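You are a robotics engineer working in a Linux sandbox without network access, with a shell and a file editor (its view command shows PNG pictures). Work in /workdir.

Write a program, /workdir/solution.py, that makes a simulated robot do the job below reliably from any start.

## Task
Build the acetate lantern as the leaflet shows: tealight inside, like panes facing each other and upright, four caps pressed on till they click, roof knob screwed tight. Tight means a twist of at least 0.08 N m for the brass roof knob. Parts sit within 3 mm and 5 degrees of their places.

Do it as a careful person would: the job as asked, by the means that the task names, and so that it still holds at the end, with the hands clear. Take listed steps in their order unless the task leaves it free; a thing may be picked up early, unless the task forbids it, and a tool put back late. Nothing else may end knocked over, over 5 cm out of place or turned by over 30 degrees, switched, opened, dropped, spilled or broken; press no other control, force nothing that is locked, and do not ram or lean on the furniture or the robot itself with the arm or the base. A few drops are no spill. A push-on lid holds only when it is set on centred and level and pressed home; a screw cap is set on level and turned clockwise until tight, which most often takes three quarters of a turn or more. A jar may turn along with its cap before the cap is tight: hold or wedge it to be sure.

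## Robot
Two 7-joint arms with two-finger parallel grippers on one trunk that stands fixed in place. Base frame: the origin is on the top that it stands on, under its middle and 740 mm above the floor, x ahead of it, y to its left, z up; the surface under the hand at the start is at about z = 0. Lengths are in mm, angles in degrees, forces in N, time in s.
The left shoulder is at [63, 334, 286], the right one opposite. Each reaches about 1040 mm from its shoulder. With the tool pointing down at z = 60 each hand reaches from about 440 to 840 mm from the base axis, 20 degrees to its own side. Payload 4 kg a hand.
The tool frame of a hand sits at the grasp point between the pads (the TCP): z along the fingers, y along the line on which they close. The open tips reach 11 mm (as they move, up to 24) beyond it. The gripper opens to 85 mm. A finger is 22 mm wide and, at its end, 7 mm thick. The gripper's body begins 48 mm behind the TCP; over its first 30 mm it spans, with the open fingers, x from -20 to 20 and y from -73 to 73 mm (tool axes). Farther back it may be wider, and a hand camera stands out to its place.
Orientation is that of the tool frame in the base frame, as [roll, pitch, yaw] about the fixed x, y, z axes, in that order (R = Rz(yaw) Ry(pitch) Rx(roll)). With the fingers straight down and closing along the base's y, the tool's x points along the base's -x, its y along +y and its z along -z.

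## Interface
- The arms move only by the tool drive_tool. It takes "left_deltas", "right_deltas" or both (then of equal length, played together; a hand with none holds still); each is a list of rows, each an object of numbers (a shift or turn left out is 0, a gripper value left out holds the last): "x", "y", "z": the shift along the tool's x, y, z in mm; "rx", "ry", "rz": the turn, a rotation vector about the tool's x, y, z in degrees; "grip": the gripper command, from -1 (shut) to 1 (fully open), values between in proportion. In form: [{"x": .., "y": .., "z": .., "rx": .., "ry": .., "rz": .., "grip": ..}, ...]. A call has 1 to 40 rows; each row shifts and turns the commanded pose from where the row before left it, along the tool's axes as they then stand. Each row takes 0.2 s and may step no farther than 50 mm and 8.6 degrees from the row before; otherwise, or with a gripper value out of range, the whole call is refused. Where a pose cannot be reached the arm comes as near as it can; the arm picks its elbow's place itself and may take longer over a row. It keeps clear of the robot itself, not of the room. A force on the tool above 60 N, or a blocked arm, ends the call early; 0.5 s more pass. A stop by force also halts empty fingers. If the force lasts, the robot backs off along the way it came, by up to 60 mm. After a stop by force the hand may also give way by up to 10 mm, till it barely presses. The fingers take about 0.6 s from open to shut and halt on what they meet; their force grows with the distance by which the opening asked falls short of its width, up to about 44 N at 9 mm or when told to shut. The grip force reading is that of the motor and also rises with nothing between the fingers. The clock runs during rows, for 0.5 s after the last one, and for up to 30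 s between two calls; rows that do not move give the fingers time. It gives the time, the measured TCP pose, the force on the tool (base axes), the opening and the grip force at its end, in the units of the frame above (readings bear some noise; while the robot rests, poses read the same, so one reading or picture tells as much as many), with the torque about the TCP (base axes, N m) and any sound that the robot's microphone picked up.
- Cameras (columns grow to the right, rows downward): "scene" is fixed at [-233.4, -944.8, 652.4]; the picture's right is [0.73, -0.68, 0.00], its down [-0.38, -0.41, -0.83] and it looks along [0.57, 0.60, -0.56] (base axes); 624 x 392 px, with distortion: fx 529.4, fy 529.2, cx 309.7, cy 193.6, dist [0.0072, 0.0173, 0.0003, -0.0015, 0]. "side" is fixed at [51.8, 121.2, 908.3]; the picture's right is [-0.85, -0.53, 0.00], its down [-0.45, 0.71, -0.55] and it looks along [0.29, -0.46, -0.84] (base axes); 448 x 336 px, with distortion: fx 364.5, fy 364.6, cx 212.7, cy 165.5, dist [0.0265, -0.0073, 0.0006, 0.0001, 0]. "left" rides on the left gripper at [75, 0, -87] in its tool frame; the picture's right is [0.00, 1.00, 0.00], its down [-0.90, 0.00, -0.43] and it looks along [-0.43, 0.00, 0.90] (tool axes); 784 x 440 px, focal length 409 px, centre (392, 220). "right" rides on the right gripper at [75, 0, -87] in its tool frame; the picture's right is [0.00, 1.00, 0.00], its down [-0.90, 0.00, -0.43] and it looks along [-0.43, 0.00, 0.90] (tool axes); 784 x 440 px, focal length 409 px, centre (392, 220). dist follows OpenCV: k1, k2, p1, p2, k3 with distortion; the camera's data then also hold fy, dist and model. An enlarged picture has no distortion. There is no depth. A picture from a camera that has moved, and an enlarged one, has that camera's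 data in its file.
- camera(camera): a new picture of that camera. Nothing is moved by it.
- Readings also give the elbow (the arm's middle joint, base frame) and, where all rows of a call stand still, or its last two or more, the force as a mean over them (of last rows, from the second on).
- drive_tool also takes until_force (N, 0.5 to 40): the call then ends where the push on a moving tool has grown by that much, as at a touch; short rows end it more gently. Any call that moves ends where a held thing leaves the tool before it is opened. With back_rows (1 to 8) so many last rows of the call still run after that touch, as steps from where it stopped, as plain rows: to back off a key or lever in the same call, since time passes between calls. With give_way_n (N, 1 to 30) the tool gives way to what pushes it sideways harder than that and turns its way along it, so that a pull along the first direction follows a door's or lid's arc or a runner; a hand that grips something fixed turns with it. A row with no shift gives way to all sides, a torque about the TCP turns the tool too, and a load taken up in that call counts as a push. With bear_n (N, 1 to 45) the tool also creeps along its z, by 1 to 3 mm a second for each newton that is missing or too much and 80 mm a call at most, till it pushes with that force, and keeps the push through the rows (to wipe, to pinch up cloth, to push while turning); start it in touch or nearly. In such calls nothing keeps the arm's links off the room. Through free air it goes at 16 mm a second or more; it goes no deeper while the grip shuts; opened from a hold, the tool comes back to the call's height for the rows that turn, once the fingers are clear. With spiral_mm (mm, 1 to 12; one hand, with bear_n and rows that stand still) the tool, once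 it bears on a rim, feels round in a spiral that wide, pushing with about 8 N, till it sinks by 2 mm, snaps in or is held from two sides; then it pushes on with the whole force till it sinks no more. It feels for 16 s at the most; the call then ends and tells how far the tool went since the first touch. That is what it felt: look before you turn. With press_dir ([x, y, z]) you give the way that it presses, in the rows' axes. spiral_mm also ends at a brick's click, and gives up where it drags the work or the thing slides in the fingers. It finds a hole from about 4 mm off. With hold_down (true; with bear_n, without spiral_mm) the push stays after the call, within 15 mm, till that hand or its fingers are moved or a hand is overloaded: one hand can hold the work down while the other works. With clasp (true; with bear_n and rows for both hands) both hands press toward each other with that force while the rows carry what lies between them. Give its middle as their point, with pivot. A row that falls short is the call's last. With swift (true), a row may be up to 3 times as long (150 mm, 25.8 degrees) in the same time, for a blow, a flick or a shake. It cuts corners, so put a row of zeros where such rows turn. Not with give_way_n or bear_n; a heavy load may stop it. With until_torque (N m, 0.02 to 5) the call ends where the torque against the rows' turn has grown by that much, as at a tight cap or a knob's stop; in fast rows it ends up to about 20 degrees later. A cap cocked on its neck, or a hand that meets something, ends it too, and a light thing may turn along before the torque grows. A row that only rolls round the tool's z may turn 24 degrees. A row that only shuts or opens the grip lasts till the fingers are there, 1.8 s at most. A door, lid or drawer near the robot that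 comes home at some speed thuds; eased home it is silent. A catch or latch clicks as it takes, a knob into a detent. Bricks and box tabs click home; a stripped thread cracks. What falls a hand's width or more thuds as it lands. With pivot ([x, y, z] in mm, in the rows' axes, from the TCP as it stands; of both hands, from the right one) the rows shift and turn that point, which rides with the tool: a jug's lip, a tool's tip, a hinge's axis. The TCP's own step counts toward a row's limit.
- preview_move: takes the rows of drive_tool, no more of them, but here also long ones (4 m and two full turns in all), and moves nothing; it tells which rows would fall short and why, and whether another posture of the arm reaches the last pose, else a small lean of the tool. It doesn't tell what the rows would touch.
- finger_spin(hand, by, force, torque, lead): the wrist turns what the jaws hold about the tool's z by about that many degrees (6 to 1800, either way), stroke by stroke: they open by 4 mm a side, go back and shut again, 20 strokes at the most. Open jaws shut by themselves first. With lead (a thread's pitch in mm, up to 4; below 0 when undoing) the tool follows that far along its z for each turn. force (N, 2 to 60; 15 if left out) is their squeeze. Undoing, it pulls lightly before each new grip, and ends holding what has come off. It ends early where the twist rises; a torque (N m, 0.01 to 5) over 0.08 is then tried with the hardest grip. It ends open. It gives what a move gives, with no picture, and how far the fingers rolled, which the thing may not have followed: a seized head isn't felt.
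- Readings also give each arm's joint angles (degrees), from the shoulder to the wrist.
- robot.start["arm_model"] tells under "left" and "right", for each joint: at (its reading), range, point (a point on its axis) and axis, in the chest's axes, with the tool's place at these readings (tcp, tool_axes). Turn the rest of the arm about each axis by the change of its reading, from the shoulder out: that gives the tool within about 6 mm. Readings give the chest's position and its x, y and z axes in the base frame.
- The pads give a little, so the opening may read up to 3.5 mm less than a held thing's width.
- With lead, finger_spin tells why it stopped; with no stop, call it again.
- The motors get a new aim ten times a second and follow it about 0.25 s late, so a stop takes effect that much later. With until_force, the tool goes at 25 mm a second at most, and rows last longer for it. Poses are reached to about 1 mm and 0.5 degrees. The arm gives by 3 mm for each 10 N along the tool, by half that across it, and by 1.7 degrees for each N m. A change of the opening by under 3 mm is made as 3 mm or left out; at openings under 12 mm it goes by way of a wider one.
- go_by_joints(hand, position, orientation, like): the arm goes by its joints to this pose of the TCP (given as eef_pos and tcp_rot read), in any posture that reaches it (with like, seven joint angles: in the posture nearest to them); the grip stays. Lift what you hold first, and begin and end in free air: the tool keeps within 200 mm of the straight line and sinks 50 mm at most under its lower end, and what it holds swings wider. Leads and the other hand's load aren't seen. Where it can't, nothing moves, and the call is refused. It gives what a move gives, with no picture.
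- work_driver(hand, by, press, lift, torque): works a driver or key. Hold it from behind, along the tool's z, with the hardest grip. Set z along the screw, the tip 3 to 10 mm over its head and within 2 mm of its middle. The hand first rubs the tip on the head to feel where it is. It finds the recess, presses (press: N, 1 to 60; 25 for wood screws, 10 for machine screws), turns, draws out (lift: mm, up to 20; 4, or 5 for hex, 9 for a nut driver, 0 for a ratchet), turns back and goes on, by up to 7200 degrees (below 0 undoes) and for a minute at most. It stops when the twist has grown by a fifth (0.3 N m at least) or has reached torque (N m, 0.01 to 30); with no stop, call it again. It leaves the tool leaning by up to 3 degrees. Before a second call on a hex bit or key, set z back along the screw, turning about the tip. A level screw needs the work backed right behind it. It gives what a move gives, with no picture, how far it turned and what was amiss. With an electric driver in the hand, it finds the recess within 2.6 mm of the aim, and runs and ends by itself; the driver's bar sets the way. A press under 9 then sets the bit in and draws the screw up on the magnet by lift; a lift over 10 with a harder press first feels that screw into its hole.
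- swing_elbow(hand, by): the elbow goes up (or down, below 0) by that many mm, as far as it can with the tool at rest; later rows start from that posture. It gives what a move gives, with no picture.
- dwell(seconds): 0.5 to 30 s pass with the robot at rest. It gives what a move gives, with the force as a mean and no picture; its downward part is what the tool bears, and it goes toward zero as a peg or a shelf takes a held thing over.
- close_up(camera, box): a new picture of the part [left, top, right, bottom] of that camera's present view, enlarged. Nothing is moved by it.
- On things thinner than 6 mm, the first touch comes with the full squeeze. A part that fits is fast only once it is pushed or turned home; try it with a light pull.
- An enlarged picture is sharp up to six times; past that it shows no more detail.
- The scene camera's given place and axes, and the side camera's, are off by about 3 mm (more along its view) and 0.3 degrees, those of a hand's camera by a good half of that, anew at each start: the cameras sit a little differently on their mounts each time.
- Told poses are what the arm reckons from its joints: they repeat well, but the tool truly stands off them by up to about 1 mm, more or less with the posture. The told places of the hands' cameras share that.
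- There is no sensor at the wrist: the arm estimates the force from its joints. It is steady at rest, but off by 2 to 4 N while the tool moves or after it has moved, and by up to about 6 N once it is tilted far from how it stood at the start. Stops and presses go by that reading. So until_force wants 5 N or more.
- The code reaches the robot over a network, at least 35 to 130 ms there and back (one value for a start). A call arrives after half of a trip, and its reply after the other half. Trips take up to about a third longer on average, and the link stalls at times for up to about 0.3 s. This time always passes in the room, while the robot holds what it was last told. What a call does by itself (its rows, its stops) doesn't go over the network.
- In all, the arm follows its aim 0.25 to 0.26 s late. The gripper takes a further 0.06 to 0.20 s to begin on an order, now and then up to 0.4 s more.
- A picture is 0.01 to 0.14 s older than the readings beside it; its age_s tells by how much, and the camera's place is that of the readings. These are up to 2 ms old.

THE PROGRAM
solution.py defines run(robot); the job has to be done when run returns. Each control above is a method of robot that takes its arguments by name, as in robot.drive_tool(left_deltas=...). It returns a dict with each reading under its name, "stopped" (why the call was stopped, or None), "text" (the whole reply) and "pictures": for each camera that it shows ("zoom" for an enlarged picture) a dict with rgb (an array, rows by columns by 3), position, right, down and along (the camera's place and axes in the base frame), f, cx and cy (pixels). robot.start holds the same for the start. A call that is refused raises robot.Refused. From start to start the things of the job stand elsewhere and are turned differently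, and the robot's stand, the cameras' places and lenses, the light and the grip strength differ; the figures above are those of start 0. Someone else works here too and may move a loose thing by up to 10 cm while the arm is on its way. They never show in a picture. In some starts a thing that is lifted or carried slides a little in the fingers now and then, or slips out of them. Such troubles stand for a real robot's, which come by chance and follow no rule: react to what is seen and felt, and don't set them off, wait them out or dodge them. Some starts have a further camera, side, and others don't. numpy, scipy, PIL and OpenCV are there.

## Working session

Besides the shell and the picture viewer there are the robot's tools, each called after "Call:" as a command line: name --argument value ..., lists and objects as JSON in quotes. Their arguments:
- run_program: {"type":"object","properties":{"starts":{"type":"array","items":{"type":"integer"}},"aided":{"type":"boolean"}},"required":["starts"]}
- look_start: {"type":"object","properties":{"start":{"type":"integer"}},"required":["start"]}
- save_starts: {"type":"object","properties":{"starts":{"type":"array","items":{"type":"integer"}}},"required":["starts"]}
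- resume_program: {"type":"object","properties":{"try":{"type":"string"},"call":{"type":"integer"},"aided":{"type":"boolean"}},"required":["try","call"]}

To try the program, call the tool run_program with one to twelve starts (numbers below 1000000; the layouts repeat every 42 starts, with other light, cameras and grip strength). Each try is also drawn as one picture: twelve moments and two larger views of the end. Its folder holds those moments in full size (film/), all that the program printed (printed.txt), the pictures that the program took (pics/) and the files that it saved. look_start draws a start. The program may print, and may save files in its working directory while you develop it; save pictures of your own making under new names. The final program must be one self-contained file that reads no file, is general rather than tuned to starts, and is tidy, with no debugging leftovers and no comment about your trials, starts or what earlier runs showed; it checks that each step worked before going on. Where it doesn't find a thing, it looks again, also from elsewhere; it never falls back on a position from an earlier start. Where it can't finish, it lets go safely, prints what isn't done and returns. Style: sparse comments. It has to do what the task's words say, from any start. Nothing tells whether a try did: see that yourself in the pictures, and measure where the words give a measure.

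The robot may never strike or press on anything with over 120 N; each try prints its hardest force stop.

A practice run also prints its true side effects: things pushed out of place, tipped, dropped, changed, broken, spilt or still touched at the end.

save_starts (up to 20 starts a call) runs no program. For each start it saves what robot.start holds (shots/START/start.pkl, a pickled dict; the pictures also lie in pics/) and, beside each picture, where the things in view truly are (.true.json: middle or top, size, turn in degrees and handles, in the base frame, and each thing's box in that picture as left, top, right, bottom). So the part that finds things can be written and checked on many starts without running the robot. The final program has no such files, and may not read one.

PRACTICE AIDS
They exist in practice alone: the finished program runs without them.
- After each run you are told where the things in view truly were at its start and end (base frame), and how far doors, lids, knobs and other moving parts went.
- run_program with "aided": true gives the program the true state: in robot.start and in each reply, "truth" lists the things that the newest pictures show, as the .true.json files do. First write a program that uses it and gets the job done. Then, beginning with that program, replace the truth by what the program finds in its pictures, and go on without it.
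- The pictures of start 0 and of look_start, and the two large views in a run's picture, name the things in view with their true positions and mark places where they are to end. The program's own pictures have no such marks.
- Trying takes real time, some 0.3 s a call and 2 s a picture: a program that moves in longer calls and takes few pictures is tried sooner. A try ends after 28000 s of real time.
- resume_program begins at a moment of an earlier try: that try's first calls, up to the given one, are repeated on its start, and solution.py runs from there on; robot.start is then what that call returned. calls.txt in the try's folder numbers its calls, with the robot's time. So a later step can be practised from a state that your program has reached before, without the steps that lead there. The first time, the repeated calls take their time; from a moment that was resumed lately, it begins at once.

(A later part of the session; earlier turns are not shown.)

```bash
cd /workdir && ls dev && cat mk.sh && wc -l dev/*.py && cat dev/a_geom.py dev/b_shapes.py
```

```text
a_geom.py
b_shapes.py
base0.py
base1.py
c2_find.py
c_vision.py
d_arm.py
dbg.py
dims.py
f_plan.py
g_job.py
sim.py
t0.py
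t1.py
t10.py
t11.py
t12.py
t13.py
t14.py
t15.py
t2.py
t3.py
t4.py
t5.py
t6.py
t7.py
t8.py
t9.py
y_stub.py
z_debug.py
cd /workdir; cat dev/a_geom.py dev/b_shapes.py dev/c_vision.py $(ls dev/c2_*.py 2>/dev/null) dev/d_arm.py dev/f_plan.py dev/g_job.py dev/z_debug.py "$@" > solution.py; cd /tmp && python3 -c "exec(open('/workdir/solution.py').read())"
   100 dev/a_geom.py
   230 dev/b_shapes.py
    28 dev/base0.py
    33 dev/base1.py
   205 dev/c2_find.py
   152 dev/c_vision.py
   181 dev/d_arm.py
    21 dev/dbg.py
    39 dev/dims.py
   195 dev/f_plan.py
   397 dev/g_job.py
    10 dev/sim.py
    26 dev/t0.py
    14 dev/t1.py
    17 dev/t10.py
    24 dev/t11.py
    35 dev/t12.py
    22 dev/t13.py
    18 dev/t14.py
    25 dev/t15.py
     8 dev/t2.py
    15 dev/t3.py
     8 dev/t4.py
    17 dev/t5.py
     9 dev/t6.py
    11 dev/t7.py
    30 dev/t8.py
    15 dev/t9.py
    18 dev/y_stub.py
    16 dev/z_debug.py
  1919 total
"""Builds the acetate lantern: tealight, posts, panes, top frame, caps, roof and knob.

Lengths are in mm and angles in degrees; poses are 4 x 4 matrices in the base frame.
"""
import collections
import functools
import itertools
import re

import cv2
import numpy as np
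from scipy.optimize import linear_sum_assignment
from scipy.spatial.transform import Rotation

UP = np.array([0.0, 0.0, 1.0])


class Trouble(Exception):
    """A step went wrong; it may be tried again."""


# ---------------------------------------------------------------- geometry

def rigid(shift=(0, 0, 0), turn=(0, 0, 0)):
    pose = np.eye(4)
    pose[:3, :3] = Rotation.from_rotvec(turn, degrees=True).as_matrix()
    pose[:3, 3] = shift
    return pose


def upright(x, y, z=0.0, yaw=0.0):
    return rigid((x, y, z), (0, 0, yaw))


def tool_pose(point, yaw, lean=0.0):
    """Fingers down, the camera towards yaw; a positive lean lowers the camera's side."""
    return upright(*point, yaw) @ rigid(turn=(0, lean, 0)) @ rigid(turn=(180, 0, 0))


def levelled(pose, z=None):
    return upright(*pose[:2, 3], pose[2, 3] if z is None else z, yaw_of(pose))


def raised(pose, by):
    return shifted(pose, UP * by)


def at_height(pose, z):
    return raised(pose, z - pose[2, 3])


def shifted(pose, by):
    return rigid(by) @ pose


def inverse(pose):
    return np.linalg.inv(pose)


def carry(pose, points):
    return np.asarray(points, float) @ pose[:3, :3].T + pose[:3, 3]


def turn_of(pose):
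    return Rotation.from_matrix(pose[:3, :3]).as_rotvec(degrees=True)


def yaw_of(pose):
    return np.degrees(np.arctan2(pose[1, 0], pose[0, 0]))


def lean_of(pose):
    return -np.degrees(np.arcsin(pose[2, 0]))


def tilt_of(pose):
    return np.degrees(np.arccos(min(1.0, abs(pose[2, 2]))))


def wrap(angle, period=360.0):
    return (angle + period / 2) % period - period / 2


def norm(vector):
    return np.linalg.norm(vector, axis=-1)


def apart(a, b):
    """Level distance between two poses."""
    return norm(a[:2, 3] - b[:2, 3])


def blend(a, b, share):
    return shifted(a @ rigid(turn=turn_of(inverse(a) @ b) * share), (b - a)[:3, 3] * share)


def between(a, b, step=45.0, turn=8.0):
    """Evenly spaced poses that lead from a to b."""
    count = max(1, int(np.ceil(max(norm((b - a)[:3, 3]) / step, norm(turn_of(inverse(a) @ b)) / turn))))
    return [blend(a, b, i / count) for i in range(1, count + 1)]


# ---------------------------------------------------------------- shapes

class Solid:
    """A convex body, given as a stack of polygons."""

    def __init__(self, rings):
        rings = np.array(rings, float)
        levels, sides = rings.shape[:2]
        ahead = np.roll(rings, -1, axis=1)
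        walls = np.cross(ahead[:-1] - rings[:-1], rings[1:] - rings[:-1]).reshape(-1, 3)
        self.normals = np.vstack([walls / norm(walls)[:, None], -UP, UP])
        self.offsets = (self.normals * np.vstack([rings[:-1].reshape(-1, 3), rings[0, 0], rings[-1, 0]])).sum(1)
        wall = np.arange(len(walls)).reshape(levels - 1, sides)
        below = np.vstack([np.full(sides, len(walls)), wall])
        above = np.vstack([wall, np.full(sides, len(walls) + 1)])
        self.edges = np.vstack([np.stack([rings, ahead], 2).reshape(-1, 2, 3),
                                np.stack([rings[:-1], rings[1:]], 2).reshape(-1, 2, 3)])
        self.faces = np.c_[np.r_[below.ravel(), wall.ravel()], np.r_[above.ravel(), np.roll(wall, 1, 1).ravel()]]
        self.sharp = (self.normals[self.faces[:, 0]] * self.normals[self.faces[:, 1]]).sum(1) < 0.5
        self.corners = rings.reshape(-1, 3)

    def outline(self, eye):
        facing = (self.normals @ eye > self.offsets)[self.faces]
        return self.edges[(facing[:, 0] != facing[:, 1]) | (self.sharp & facing[:, 0])]

    def distance(self, points):
        return (points @ self.normals.T - self.offsets).max(-1)

    def hides(self, points, eye, margin):
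        near = points @ self.normals.T - self.offsets - margin
        far = self.normals @ eye - self.offsets - margin
        cut = near / np.where(near == far, 1e-9, near - far)
        enter = np.where(near > 0, np.where(far > 0, 2.0, cut), 0.0).max(1)
        leave = np.where((near <= 0) & (far > 0), cut, 1.0).min(1)
        return enter < leave

    def skin(self, spacing):
        """Points along the edges."""
        points = np.vstack([np.linspace(a, b, int(norm(b - a) / spacing) + 2) for a, b in self.edges])
        return points[np.unique(np.round(points * 2 / spacing), axis=0, return_index=True)[1]]


def rectangle(xs, ys, z):
    (x0, x1), (y0, y1) = sorted(xs), sorted(ys)
    return [(x0, y0, z), (x1, y0, z), (x1, y1, z), (x0, y1, z)]


def square(half, z, x=0.0, y=0.0):
    return rectangle((x - half, x + half), (y - half, y + half), z)


def circle(radius, z, x=0.0, y=0.0, sides=24):
    angles = np.linspace(0, 2 * np.pi, sides, endpoint=False)
    return np.c_[x + radius * np.cos(angles), y + radius * np.sin(angles), np.full(sides, z)]


def box(xs, ys, zs):
    return Solid([rectangle(xs, ys, z) for z in sorted(zs)])


def prism(*profile):
    return Solid([square(half, z) for half, z in profile])


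def turned(*profile, sides=24):
    return Solid([circle(radius, z, sides=sides) for radius, z in profile])


def loop(polygon):
    polygon = np.array(polygon, float)
    return np.stack([polygon, np.roll(polygon, -1, 0)], 1)


def quarters(points):
    return [carry(upright(0, 0, 0, yaw), points) for yaw in (0, 90, 180, 270)]


class Shape:
    """Solids that fill a part, with the edges by which a camera knows it."""

    def __init__(self, name, solids, marks=(), drawn=None, painted=None, colour=None, symmetry=None, hold=None,
                 falls=()):
        self.name, self.solids, self.colour, self.symmetry, self.hold = name, solids, colour, symmetry, hold
        self.drawn = solids if drawn is None else drawn
        self.falls = falls          # the tilts at which it can lie
        self.marks = np.vstack([np.zeros((0, 2, 3)), *marks])
        self.corners = np.vstack([solid.corners for solid in solids])
        self.skin = np.vstack([solid.skin(8.0) for solid in solids])
        self.height = self.corners[:, 2].max()
        self.radius = norm(self.corners[:, :2]).max()
        samples = np.random.default_rng(0).uniform(self.corners.min(0), self.corners.max(0), (500, 3))
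        self.core = samples[np.min([solid.distance(samples) for solid in painted or solids], axis=0) < 0][:200]

    def lying(self, tilt):
        """The pose in which it lies at that tilt on z = 0, with its waist over the origin."""
        pose = rigid(turn=(0, tilt, 0)) @ upright(0, 0, -self.hold.waist)
        return raised(pose, -carry(pose, self.corners)[:, 2].min())

    def outline(self, eye):
        return np.vstack([self.marks] + [solid.outline(eye) for solid in self.drawn])


# how a part is gripped: its width there, the opening for the way down, the height of the finger tips,
# the height at which it is gripped when it has fallen over, and how far the grip is from its axis
Hold = collections.namedtuple("Hold", "width opening tips waist offset", defaults=[0.0, 0.0])


class Thing:
    def __init__(self, shape, pose):
        self.shape, self.pose = shape, pose

    @property
    def place(self):
        return self.pose[:3, 3]

    @property
    def middle(self):
        return carry(self.pose, UP * self.shape.height / 2)

    @property
    def corners(self):
        return carry(self.pose, self.shape.corners)

    @property
    def fallen(self):
        return self.pose[2, 2] < 0.9

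    def distance(self, points):
        local = carry(inverse(self.pose), points)
        return np.min([solid.distance(local) for solid in self.shape.solids], axis=0)

    def hides(self, points, eye, margin):
        back = inverse(self.pose)
        local, eye = carry(back, points), carry(back, eye)
        return np.any([solid.hides(local, eye, margin) for solid in self.shape.solids], axis=0)


PITCH = 48.0            # posts and panes stand this far from the lantern's middle
DECK = 25.0             # top of the base
SOCKET = 12.0           # depth of a post's socket
POST_LENGTH = 114.0     # without its pin
EAVES = DECK - SOCKET + POST_LENGTH
CORNERS = np.array(quarters((PITCH, PITCH, 0)))

BASE = Shape("base", [prism((67.8, 5), (67.8, DECK)), turned((22.3, DECK), (22.3, 32.3))],
             [loop(circle(19.8, 32.3))] + [loop(square(9.7, DECK, x, y)) for x, y, _ in CORNERS],
             colour="brown", symmetry=90, hold=Hold(44.6, 58, 26.5))
TEALIGHT = Shape("tealight", [turned((18, 0), (19, 1), (19, 18.8), (18, 20)),
                              turned((3.2, 20), (4.6, 24.5), (3.2, 31), (0.7, 36), sides=12)],
                 colour="white", hold=Hold(38, 52, 9.5, 10), falls=(90, 140))
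POST = Shape("post", [prism((8.95, 0), (8.95, POST_LENGTH)), turned((3.92, POST_LENGTH), (3.92, 125), sides=16),
                      turned((2.6, 125), (2.6, 131.5), (1.6, 133), sides=16)],
             quarters([((8.95, y, SOCKET), (8.95, y, POST_LENGTH)) for y in (-1.55, 1.55)]
                      + [((8.95, y, POST_LENGTH), (5, y, POST_LENGTH)) for y in (-1.55, 1.55)]),
             colour="brown", symmetry=90, hold=Hold(18, 32, 78, 85), falls=(90,))
PANE_BARS = [((-42.25, 42.25), zs) for zs in ((0, 11), (90, 101))] + [((31.3 * s, 42.25 * s), (0, 101)) for s in (-1, 1)]
PANES = {colour: Shape(colour + " pane", [box((-42.25, 42.25), (-0.95, 0.95), (0, 101))],
                       [loop([(x, y, z) for x, z in ((-31.3, 11), (31.3, 11), (31.3, 90), (-31.3, 90))])
                        for y in (-0.95, 0.95)],
                       painted=[box(xs, (-0.95, 0.95), zs) for xs, zs in PANE_BARS],
                       colour=colour, symmetry=180, hold=Hold(2, 20, 68)) for colour in ("green", "red")}
FRAME = Shape("top frame", [box((-64, 64), (33, 64), (0, 10)), box((-64, 64), (-64, -33), (0, 10)),
                            box((33, 64), (-64, 64), (0, 10)), box((-64, -33), (-64, 64), (0, 10))],
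              [loop(square(33, z)) for z in (0, 10)] + [loop(circle(5, 10, x, y, 12)) for x, y, _ in CORNERS],
              drawn=[prism((64, 0), (64, 10))], colour="brown", symmetry=90, hold=Hold(31, 45, 1.5, offset=48.5))
CAP = Shape("cap", [turned((8.5, 0.3), (8.5, 10), (7.7, 13), (5.3, 15.6), (2, 17))],
            [loop(circle(4, 0.3, sides=12))], colour="gold", hold=Hold(17, 29, 2, 7), falls=(90, 125, 160))
ROOF = Shape("roof", [prism((37, 7), (37, 10), (11, 34)), prism((32, 0), (32, 7)), prism((9.7, 34), (9.7, 49.8)),
                      turned((3, 49.8), (3, 59.8), (2.2, 60.6), sides=12)],
             quarters([((37, 37, 10), (11, 11, 34)), ((37, -37, 10), (37, 37, 10))]),
             colour="copper", symmetry=90, hold=Hold(20, 33, 36, 8.5), falls=(124,))
KNOB = Shape("knob", [turned((12.8, 0.3), (12.8, 16.3), (6.5, 20)),
                      turned((6.5, 20), (7.3, 24), (6.3, 26), (2, 30), sides=16)],
             [loop(circle(3.3, 0.3, sides=12))], colour="gold", hold=Hold(25.2, 39, 3, 9), falls=(90, 125))
POST_RACK = Shape("post rack", [box((-91.6, 91.6), (-21.8, 21.8), (0, 21.7))], colour="pine", symmetry=180)
PANE_RACK = Shape("pane rack", [box((-89.8, 89.8), (-50.9, 50.9), (0, 20))], colour="pine", symmetry=180)
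TOPS = {BASE: DECK, FRAME: 10.0, POST_RACK: 21.7, PANE_RACK: 20.0}
RACKS = {POST_RACK: ([POST], [upright(x, 0, 6) for x in (-69, -23, 23, 69)]),
         PANE_RACK: (list(PANES.values()), [upright(x, 0, 5, 90) for x in (-72, -24, 24, 72)])}
ARM_BASE = Shape("arm base", [turned((58, 0), (58, 340), sides=12)])
POLE = Shape("pole", [Solid([circle(24, z, 26 - 0.26 * z, sides=8) for z in (100, 700)]),
                      box((-130, 76), (-27, 27), (85, 106)), turned((51, 0), (51, 42), (42, 58), sides=12),
                      turned((28, 58), (28, 85), sides=8)])
WALL = Shape("wall", [box((735, 900), (-900, 900), (0, 900))])


def leaflet(y0, y1):
    half = (y1 - y0) / 2
    return Thing(Shape("leaflet", [Solid([rectangle((x, 120), (-half, half), z) for x, z in ((-60, 0), (72, 280))])]),
                 upright(600, y0 + half))


# the hand camera in the tool frame: columns are the picture's right, its down and the view
MOUNT = rigid((75.0, 0.0, -86.75)) @ rigid(turn=(0, 0, 90)) @ rigid(turn=(-25.5, 0, 0))
FOCAL, PICTURE = 409.2, np.array([784.0, 440.0])
PAD_EDGES = np.array([((9.07, 43.3, 11), (9.07, 49, 11)), ((7, 42.6, 11.57), (-7, 42.6, 11.57)),
                      ((-10.84, 42.6, 6), (-10.84, 42.6, -24)), ((11, 44.1, 8), (11, 44.1, -25)),
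                      ((11, 49.2, 8), (11, 49.2, -25)), ((11, 45, -25.8), (11, 49, -25.8))])
OPEN_PADS = Shape("pads", [box((-1, 1), (-1, 1), (-90, -88))], [PAD_EDGES, PAD_EDGES * [1, -1, 1]], drawn=[])


def finger_tip(opening):
    """How far the finger tips reach beyond the TCP."""
    return np.sqrt(57.15 ** 2 - (opening / 2 - 5.4) ** 2) - 32.9


@functools.lru_cache(maxsize=None)
def fingers(opening):
    half, tip = opening / 2, finger_tip(opening)
    solids = []
    for side in (-1, 1):
        def span(inner, outer):
            return side * inner, side * outer
        solids += [box((-11, 11), span(half, half + 7), (tip - 38, tip)),
                   box((-9, 9), span(half + 7, half + 13), (tip - 38, tip - 6)),
                   Solid([rectangle((-20, 20), span(4, max(67, half + 31)), -72),
                          rectangle((-19, 19), span(half, half + 33), tip - 45)]),
                   box((-18, 18), span(half, half + 16), (tip - 45, tip - 37))]
    return Shape("fingers", solids)


@functools.lru_cache(maxsize=None)
def hand(opening):
    return Shape("hand", fingers(opening).solids + [
        box((-20, 20), (-67, 67), (-88, -66)), box((-20, 20), (-20, 20), (-66, -48)),
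        turned((39, -142), (39, -88), sides=8), turned((48, -340), (48, -142), sides=8),
        box((-58, -30), (-16, 16), (-122, -85)), box((68, 104), (-16, 16), (-116, -78)),
        box((40, 83), (-49, 49), (-176, -134))])
```

```bash
cd /workdir && cat dev/c_vision.py dev/c2_find.py
```

```text
# ---------------------------------------------------------------- fitting shapes to pictures

class View:
    """A hand camera's picture, with the tool's pose at that moment."""

    def __init__(self, picture, tool, mount, opening, grey=None, load=None):
        self.rgb, self.grey = picture["rgb"], grey
        self.smooth = cv2.GaussianBlur(self.rgb.astype(np.float32), (0, 0), 0.7)
        self.f, self.centre = picture["f"], np.array([picture["cx"], picture["cy"]]) - 0.5
        self.size = np.array(self.rgb.shape[1::-1])
        self.tool, self.opening = tool, opening
        self.fingers = Thing(fingers(round(opening)), tool)
        self.nearby = [self.fingers] + ([Thing(load.shape, load.pose)] if load else [])
        self.camera = self.tool @ mount
        self.eye = self.camera[:3, 3]

    def depth(self, points):
        return (points - self.eye) @ self.camera[:3, 2]

    def project(self, points):
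        local = (np.asarray(points, float) - self.eye) @ self.camera[:3, :3]
        return self.centre + self.f * local[..., :2] / np.maximum(local[..., 2:], 1e-3)

    def inside(self, pixels, margin=0):
        return ((pixels >= margin) & (pixels <= self.size - 1 - margin)).all(-1)

    def ground(self, pixels, height):
        """Where the rays through pixels meet a level plane."""
        flat = (np.asarray(pixels, float) - self.centre) / self.f
        rays = flat @ self.camera[:3, :2].T + self.camera[:3, 2]
        return self.eye + rays * (height - self.eye[2]) / np.minimum(rays[..., 2:], -1e-3)

    def sample(self, image, pixels):
        return cv2.remap(image, pixels.astype(np.float32), None, cv2.INTER_LINEAR, borderMode=cv2.BORDER_REPLICATE)

    def clear(self, points, others, margin=1.0):
        """Which points are in the picture and behind nothing."""
        seen = self.inside(self.project(points), 3)
        for thing in others:
            if seen.any() and np.ptp(np.clip(self.project(carry(thing.pose, thing.shape.corners)), 0, self.size),
                                     axis=0).all():
                seen[seen] = ~thing.hides(points[seen], self.eye, margin)
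        return seen


BLANK = {"rgb": np.zeros((110, 196, 3), np.uint8), "f": FOCAL / 4, "cx": 98, "cy": 55}


def edge_points(thing, view, others):
    """Points on the thing's edges that the view should show, and the edges' directions, in the thing's frame."""
    eye = carry(inverse(thing.pose), view.eye)
    edges = thing.shape.outline(eye)
    ends = view.project(carry(thing.pose, edges))
    lengths = np.minimum(norm(ends[:, 1] - ends[:, 0]), 1500)
    lengths /= np.clip(lengths.sum() / 50, 2, 5)
    marks = np.arange(0.5, lengths.sum())
    which = np.searchsorted(np.cumsum(lengths), marks)
    share = (np.cumsum(lengths)[which] - marks) / lengths[which]
    along = edges[which, 1] - edges[which, 0]
    points = edges[which, 0] + along * share[:, None]
    world = carry(thing.pose, points)
    seen = view.clear(world, others)
    seen[seen] = ~thing.hides(world[seen], view.eye, -0.05)
    return points[seen], along[seen] / norm(along[seen])[:, None]


def edge_profiles(thing, view, others, frame, span):
    """For each expected edge point: the contrast and the rise in brightness across it, how it moves (px) with
    shifts along and turns about the frame's axes, and how far (px) it may be off."""
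    points, along = edge_points(thing, view, others)
    if not len(points):
        return np.zeros((0, 2 * span + 1)), np.zeros((0, 2 * span + 1)), np.zeros((0, 6)), np.zeros(0)
    points, along = carry(thing.pose, points), along @ thing.pose[:3, :3].T
    pixels = view.project(points)
    tangent = view.project(points + 0.1 * along) - pixels
    tangent /= norm(tangent)[:, None] + 1e-12
    normal = tangent[:, ::-1] * [1, -1]
    axes = frame[:3, :3].T
    moves = list(axes) + [np.cross(np.radians(axis), points - frame[:3, 3]) for axis in axes]
    slopes = np.stack([((view.project(points + 0.01 * move) - pixels) * normal).sum(1) * 100 for move in moves], 1)
    line = pixels[:, None] + normal[:, None] * np.arange(-span - 1, span + 2)[:, None]
    colours = np.mean([view.sample(view.smooth, line + tangent[:, None] * k) for k in (-2, 0, 2)], axis=0)
    light = colours.sum(-1) + 1
    return (norm(colours[:, 2:] - colours[:, :-2]), (light[:, 2:] - light[:, :-2]) / (light[:, 2:] + light[:, :-2]),
            slopes, np.hypot(0.4, 0.12 * view.f / view.depth(points)))


def fit(group, views, doubt, search=None, others=(), frame=None, nearby=None):
    """Moves a group of things as one until their edges lie on the views' edges; returns the share that was found.

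    doubt: how far each of x, y, z and the turns about them may be off, in frame (the first thing's if left out).
    search: {index: range} of those that are scanned first.
    nearby: how many of the fingers and their load hide the group (both if left out).
    """
    doubt, total = np.r_[doubt, 0.7] + 1e-4, np.zeros(7)     # the last is how far bright spreads into dark (px)
    blockers = list(dict.fromkeys([*group, *others]))
    pivot = np.eye(4) if frame is None else inverse(group[0].pose) @ frame

    def gather(span):
        parts = [edge_profiles(thing, view, view.nearby[:nearby] + [t for t in blockers if t is not thing],
                               group[0].pose @ pivot, span) for view in views for thing in group]
        return [np.concatenate(arrays) for arrays in zip(*parts)]

    def nudge(change):
        axes = group[0].pose @ pivot
        move = axes @ rigid(change[:3], change[3:6]) @ inverse(axes)
        for thing in group:
            thing.pose = move @ thing.pose

    if search:
        slopes = gather(1)[2]
        if len(slopes) < 12:
            return 0.0
        rates = np.percentile(np.abs(slopes), 90, axis=0)
        span = int(min(90, norm(np.array([rates[i] * reach for i, reach in search.items()])) + 3))
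        contrast, _, slopes, _ = gather(span)
        axes = [np.linspace(-search[i], search[i], 2 * int(min(15, search[i] * rates[i] / 1.5 + 1)) + 1)
                if i in search else [0.0] for i in range(6)]
        coarse = max(rates[i] * (axes[i][1] - axes[i][0]) for i in search)
        grid = np.stack(np.meshgrid(*axes), -1).reshape(-1, 6).astype(np.float32)
        merit = cv2.dilate((contrast / (contrast + 12)).astype(np.float32), np.ones((1, int(coarse / 2) * 2 + 1)))
        merit = cv2.GaussianBlur(merit, (5, 1), 1.0)
        scores = np.zeros(len(grid))
        for k in range(0, len(slopes), max(1, len(slopes) // 300)):
            scores += merit[k, np.clip(grid @ slopes[k].astype(np.float32) + span + 0.5, 0, 2 * span).astype(int)]
        total[:6] = grid[np.argmax(scores * (1 - 0.002 * ((grid / doubt[:6]) ** 2).sum(1)))]
        nudge(total)

    share = 0.0
    for width in (3.0, 1.6, 1.0):
        contrast, rise, slopes, error = gather(7)
        if len(slopes) < 12:
            return 0.0
        left, middle, right = contrast[:, :-2], contrast[:, 1:-1], contrast[:, 2:]
        peak = (middle > left) & (middle >= right) & (middle > 5)
        offsets = np.arange(-6, 7) + peak * 0.5 * (left - right) / np.minimum(left - 2 * middle + right, -1e-6)
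        strength, rows = peak * middle / (middle + 15), np.arange(len(slopes))
        change = np.zeros(7)
        for _ in range(6):
            near = strength * np.exp(-0.5 * ((offsets - (slopes @ change[:6])[:, None]) / width) ** 2)
            best, weights = near.argmax(1), near.max(1)
            share = float((weights > 0.15).mean())
            # points along one edge err alike, so together they count for no more than a few dozen
            weights *= min(1, 40 / (weights.sum() + 1e-9)) / error ** 2
            design = np.c_[slopes, rise[rows, best + 1]]
            change = np.linalg.solve(design.T @ (design * weights[:, None]) + np.diag(doubt ** -2),
                                     design.T @ (weights * offsets[rows, best]) - total / doubt ** 2)
        total[:6] += change[:6]
        nudge(change)
    return share


# ---------------------------------------------------------------- finding things on the table

CELL = 2.0
CHART = np.stack(np.meshgrid(np.arange(-40, 630, CELL), np.arange(-900, 760, CELL), [0.0]), -1)[:, :, 0]
FAR_SIDE = 575.0
# against the table's grey: the range of a colour's hue (degrees) and of its strength
COLOURS = {"brown": (18, 47, 0.2, 0.66), "pine": (47, 64, 0.24, 0.55), "gold": (63, 88, 0.42, 9),
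           "copper": (42, 62, 0.62, 9), "red": (-25, 28, 0.22, 9), "green": (82, 180, 0.12, 9)}


def cell_of(points):
    return np.clip(np.round((points - CHART[0, 0])[..., 1::-1] / CELL), 0, np.array(CHART.shape[:2]) - 1).astype(int)


def grey_of(views):
    """The logarithm of the table's colour in one camera."""
    level = np.log(np.vstack([view.smooth[::4, ::4].reshape(-1, 3) for view in views]) + 4)
    level = level[np.ptp(level, axis=1) < 0.18]
    light = level.mean(1)
    return np.median(level[abs(light - np.percentile(light, 70)) < 0.15], axis=0)


def colours_of(view):
    """A mask for each colour, and one of the bare table."""
    level = np.log(view.smooth + 4) - view.grey
    warm, yellow, light = level[..., 0] - level[..., 1], level[..., 1] - level[..., 2], level.mean(-1)
    hue, strength = np.degrees(np.arctan2(yellow, warm)), np.hypot(warm, yellow)
    masks = {name: (a <= hue) & (hue < b) & (c <= strength) & (strength < d) for name, (a, b, c, d) in COLOURS.items()}
    small = cv2.resize(np.clip(light * 100 + 150, 0, 255).astype(np.uint8), None, fx=160 / view.f, fy=160 / view.f)
    backing = cv2.resize(cv2.medianBlur(small, 33), light.shape[::-1]) / 100 - 1.5
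    masks["white"] = (strength < 0.2) & (light > -0.25) & (light + 2 * np.clip(warm, 0, 0.04) > backing + 0.14)
    busy = cv2.morphologyEx(light, cv2.MORPH_GRADIENT, np.ones((3, 3))) > 0.1
    masks["bare"] = (strength < 0.075) & (light > -0.5) & ~busy
    return masks


def silhouette(view, things):
    mask = np.zeros(view.size[::-1], np.uint8)
    for thing in things:
        for solid in thing.shape.solids:
            points = carry(thing.pose, solid.corners)
            points = points[view.depth(points) > 12]
            if len(points) > 2:
                cv2.fillConvexPoly(mask, cv2.convexHull(np.round(view.project(points) * 8).astype(np.int32)), 1, shift=3)
    return mask


def agreement(thing, views, others=(), nearby=None):
    """The share of a thing that shows in its colour, less that share of a band round it."""
    others = [other for other in others if other is not thing]
    points, sums = carry(thing.pose, thing.shape.core), np.zeros(3)
    for view in views:
        seen = view.clear(points, view.nearby[:nearby] + others, 0)
        if seen.any():
            colour, body = colours_of(view)[thing.shape.colour], silhouette(view, [thing])
            width = int(4 * view.f / max(view.depth(thing.middle), 60)) * 2 + 1
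            alike = silhouette(view, [view.fingers] + [t for t in others if t.shape.colour == thing.shape.colour])
            band = cv2.dilate(body, np.ones((width, width))) > body + alike
            columns, rows = np.round(view.project(points[seen])).astype(int).T
            sums += colour[rows, columns].sum(), seen.sum(), colour[band].sum() * seen.sum() / (band.sum() + 20)
    return (sums[0] - sums[2]) / (sums[1] + 5)


def footing(thing):
    """An upright frame under a thing's waist, turned as the thing is."""
    if not thing.fallen:
        return levelled(thing.pose)
    waist, axis = carry(thing.pose, UP * thing.shape.hold.waist), thing.pose[:3, 2]
    return upright(*waist[:2], thing.corners[:, 2].min(), np.degrees(np.arctan2(axis[1], axis[0])))


def floor_under(point, things):
    """The height of the highest flat top that is under a point."""
    heights = [thing.place[2] + TOPS[thing.shape] for thing in things if thing.shape in TOPS and not thing.fallen
               and thing.distance(np.r_[point[:2], thing.place[2] + TOPS[thing.shape] - 1]) < 0]
    return max([0.0] + heights)


class Chart:
    """Several views, merged into maps of the table."""

    def __init__(self, views):
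        self.views, self.known = views, []
        self.cover([])

    def cover(self, things, colour=None):
        """Leaves out what these and the things before them hide, or only those of one colour."""
        self.known += things
        covers = [thing for thing in self.known if colour is None or thing.shape.colour in (colour, None)]
        self.open = [silhouette(view, view.nearby + covers) == 0 for view in self.views]
        self.layers = {}

    def layer(self, colour, z):
        """For each cell at that height: how many views show the colour, and how many show the cell."""
        if (colour, z) not in self.layers:
            self.layers[colour, z] = np.zeros((*CHART.shape[:2], 2), np.float32)
            for view, seen in zip(self.views, self.open):
                plane = np.array([[view.f, 0, view.centre[0]], [0, view.f, view.centre[1]], [0, 0, 1]])
                plane = plane @ view.camera[:3, :3].T @ np.c_[CELL * np.eye(3, 2), CHART[0, 0] + UP * z - view.eye]
                image = np.dstack([colours_of(view)[colour] & seen, seen]).astype(np.float32)
                self.layers[colour, z] += cv2.warpPerspective(image, plane, CHART.shape[1::-1],
                                                              flags=cv2.INTER_LINEAR | cv2.WARP_INVERSE_MAP)
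        return self.layers[colour, z]

    def candidates(self, shape, rest, count):
        """The likeliest poses of a shape that rests as given, anywhere on the chart and turned any way."""
        corners = carry(rest, shape.corners)
        low, high = corners[:, 2].min(), corners[:, 2].max()
        levels = max(1, min(3, int((high - low) / 12)))
        heights = np.round(low + (high - low) * (np.arange(levels) + 0.6) / (levels + 0.1))
        reach = int(norm(corners[:, :2]).max() / CELL) + 4
        patch = CHART[:2 * reach + 1, :2 * reach + 1] - CHART[reach, reach]
        period = 360 if rest[2, 2] < 0.9 else shape.symmetry or 1
        best, best_yaw = np.zeros(CHART.shape[:2]), np.zeros(CHART.shape[:2])
        for yaw in np.arange(0, period, np.clip(200 / reach, 4, 30)):
            thing, score = Thing(shape, upright(0, 0, 0, yaw) @ rest), 0
            bodies = np.float32([thing.distance(patch + UP * z) < 0 for z in heights])
            for z, body in zip(heights, bodies):
                band = cv2.dilate(body, np.ones((7, 7))) - cv2.dilate(body, np.ones((3, 3)))
                inner, outer = (cv2.filter2D(self.layer(shape.colour, z), -1, mask / (mask.sum() + 1e-6))
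                                for mask in (body, band))
                score += body.sum() / bodies.sum() * (inner[..., 0] / (inner[..., 1] + 0.3)
                                                      - 0.7 * outer[..., 0] / (outer[..., 1] + 0.3))
            best_yaw[score > best] = yaw
            best = np.maximum(best, score)
        best[CHART[..., 0] > FAR_SIDE] = 0
        for _ in range(count):
            cell = np.unravel_index(best.argmax(), best.shape)
            if best[cell] > 0.2:
                yield Thing(shape, upright(*CHART[cell], best_yaw[cell]) @ rest)
                best[norm(CHART - CHART[cell]) < reach * CELL * 0.7] = 0

    def prove(self, thing):
        """Fits a candidate to the views; tells how well edges and colour bear it out."""
        start, trials = thing.pose, []
        for reach in (2, 7):
            thing.pose = start
            turn = reach * bool(thing.shape.symmetry or thing.fallen)
            share = fit([thing], self.views, (reach, reach, 0, 0, 0, turn), {0: reach, 1: reach, 5: turn}, self.known,
                        footing(thing))
            trials.append((min(share, agreement(thing, self.views, self.known) + 0.3), thing.pose))
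        merit, thing.pose = max(trials, key=lambda trial: trial[0])
        thing.proof = merit, agreement(thing, self.views, self.known) #dbg
        return merit

    def pick(self, wanted, candidates, spurned=(), least=0.55):
        """Takes the best proven candidates that stand apart, as many of each shape as are still wanted."""
        def merit(thing):
            doubts = sum(other.shape is thing.shape and norm(other.middle - thing.middle) < 12 for other in spurned)
            return self.prove(thing) - 0.15 * doubts

        found = []
        for score, thing in sorted(((merit(thing), thing) for thing in candidates), key=lambda entry: -entry[0]):
            crowded = any(min(other.distance(thing.middle), thing.distance(other.middle)) < 3 for other in found)
            log("   cand", thing.shape.name, ps(thing.pose), np.array(thing.proof), score, crowded) #dbg
            if score > least and wanted[thing.shape] > 0 and not crowded:
                wanted[thing.shape] -= 1
                found.append(thing)
        self.cover(found)
        return found

    def search(self, wanted, shapes, spurned=()):
        """Things that stand on the table."""
        return self.pick(wanted, [thing for shape in shapes if wanted[shape] > 0
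                                  for thing in self.candidates(shape, np.eye(4), wanted[shape] + 4)], spurned)

    def strays(self, wanted, shape, spurned):
        """Things of a shape that have fallen over or landed on something."""
        self.cover([], shape.colour)
        floors = {0.0} | {round(t.place[2] + TOPS[t.shape]) for t in self.known if t.shape in (BASE, FRAME)}
        candidates = []
        for floor, rest in itertools.product(floors, [np.eye(4), *map(shape.lying, shape.falls)]):
            for thing in self.candidates(shape, raised(rest, floor), wanted[shape] + 3):
                under = floor_under(thing.middle, self.known)
                if abs(under - floor) < 13 and all(other.distance(thing.middle + UP * (under - floor)) > 0 for other in self.known):
                    candidates.append(Thing(shape, raised(thing.pose, under - floor)))
        return self.pick(wanted, candidates, spurned)

    def leaflets(self):
        """Boards that lean back, wherever the table's far side is not bare."""
        counts = self.layer("bare", 0)[:, CHART[0, :, 0] > 530]
        busy = (counts[..., 0] < 0.5 * counts[..., 1]).sum(1) > 2
        busy |= (counts[..., 1] > 0.5).mean(1) < 0.3
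        busy = cv2.morphologyEx(np.pad(busy, 1).astype(np.uint8), cv2.MORPH_CLOSE, np.ones((15, 1))).ravel()
        ends = CHART[0, 0, 1] + CELL * np.flatnonzero(np.diff(np.r_[0, busy[1:-1], 0])).reshape(-1, 2)
        return [leaflet(*ys) for ys in ends if np.ptp(ys) > 60]

    def racked(self, wanted, rack, spurned):
        """The posts or panes that stand in a rack."""
        self.known.remove(rack)
        shapes, slots = RACKS[rack.shape]
        found = self.pick(wanted, [Thing(shape, rack.pose @ slot) for shape in shapes for slot in slots], spurned, 0.38)
        self.cover([rack])
        return found

    def clutter(self):
        """The cells at which neither the table nor a known thing shows."""
        counts = self.layer("bare", 0)
        unknown = counts[..., 0] < 0.4 * counts[..., 1] + 0.1
        for thing in self.known:
            unknown &= norm((CHART - thing.middle)[..., :2]) > (thing.shape.radius + 8) * bool(thing.shape.colour)
        return unknown
```

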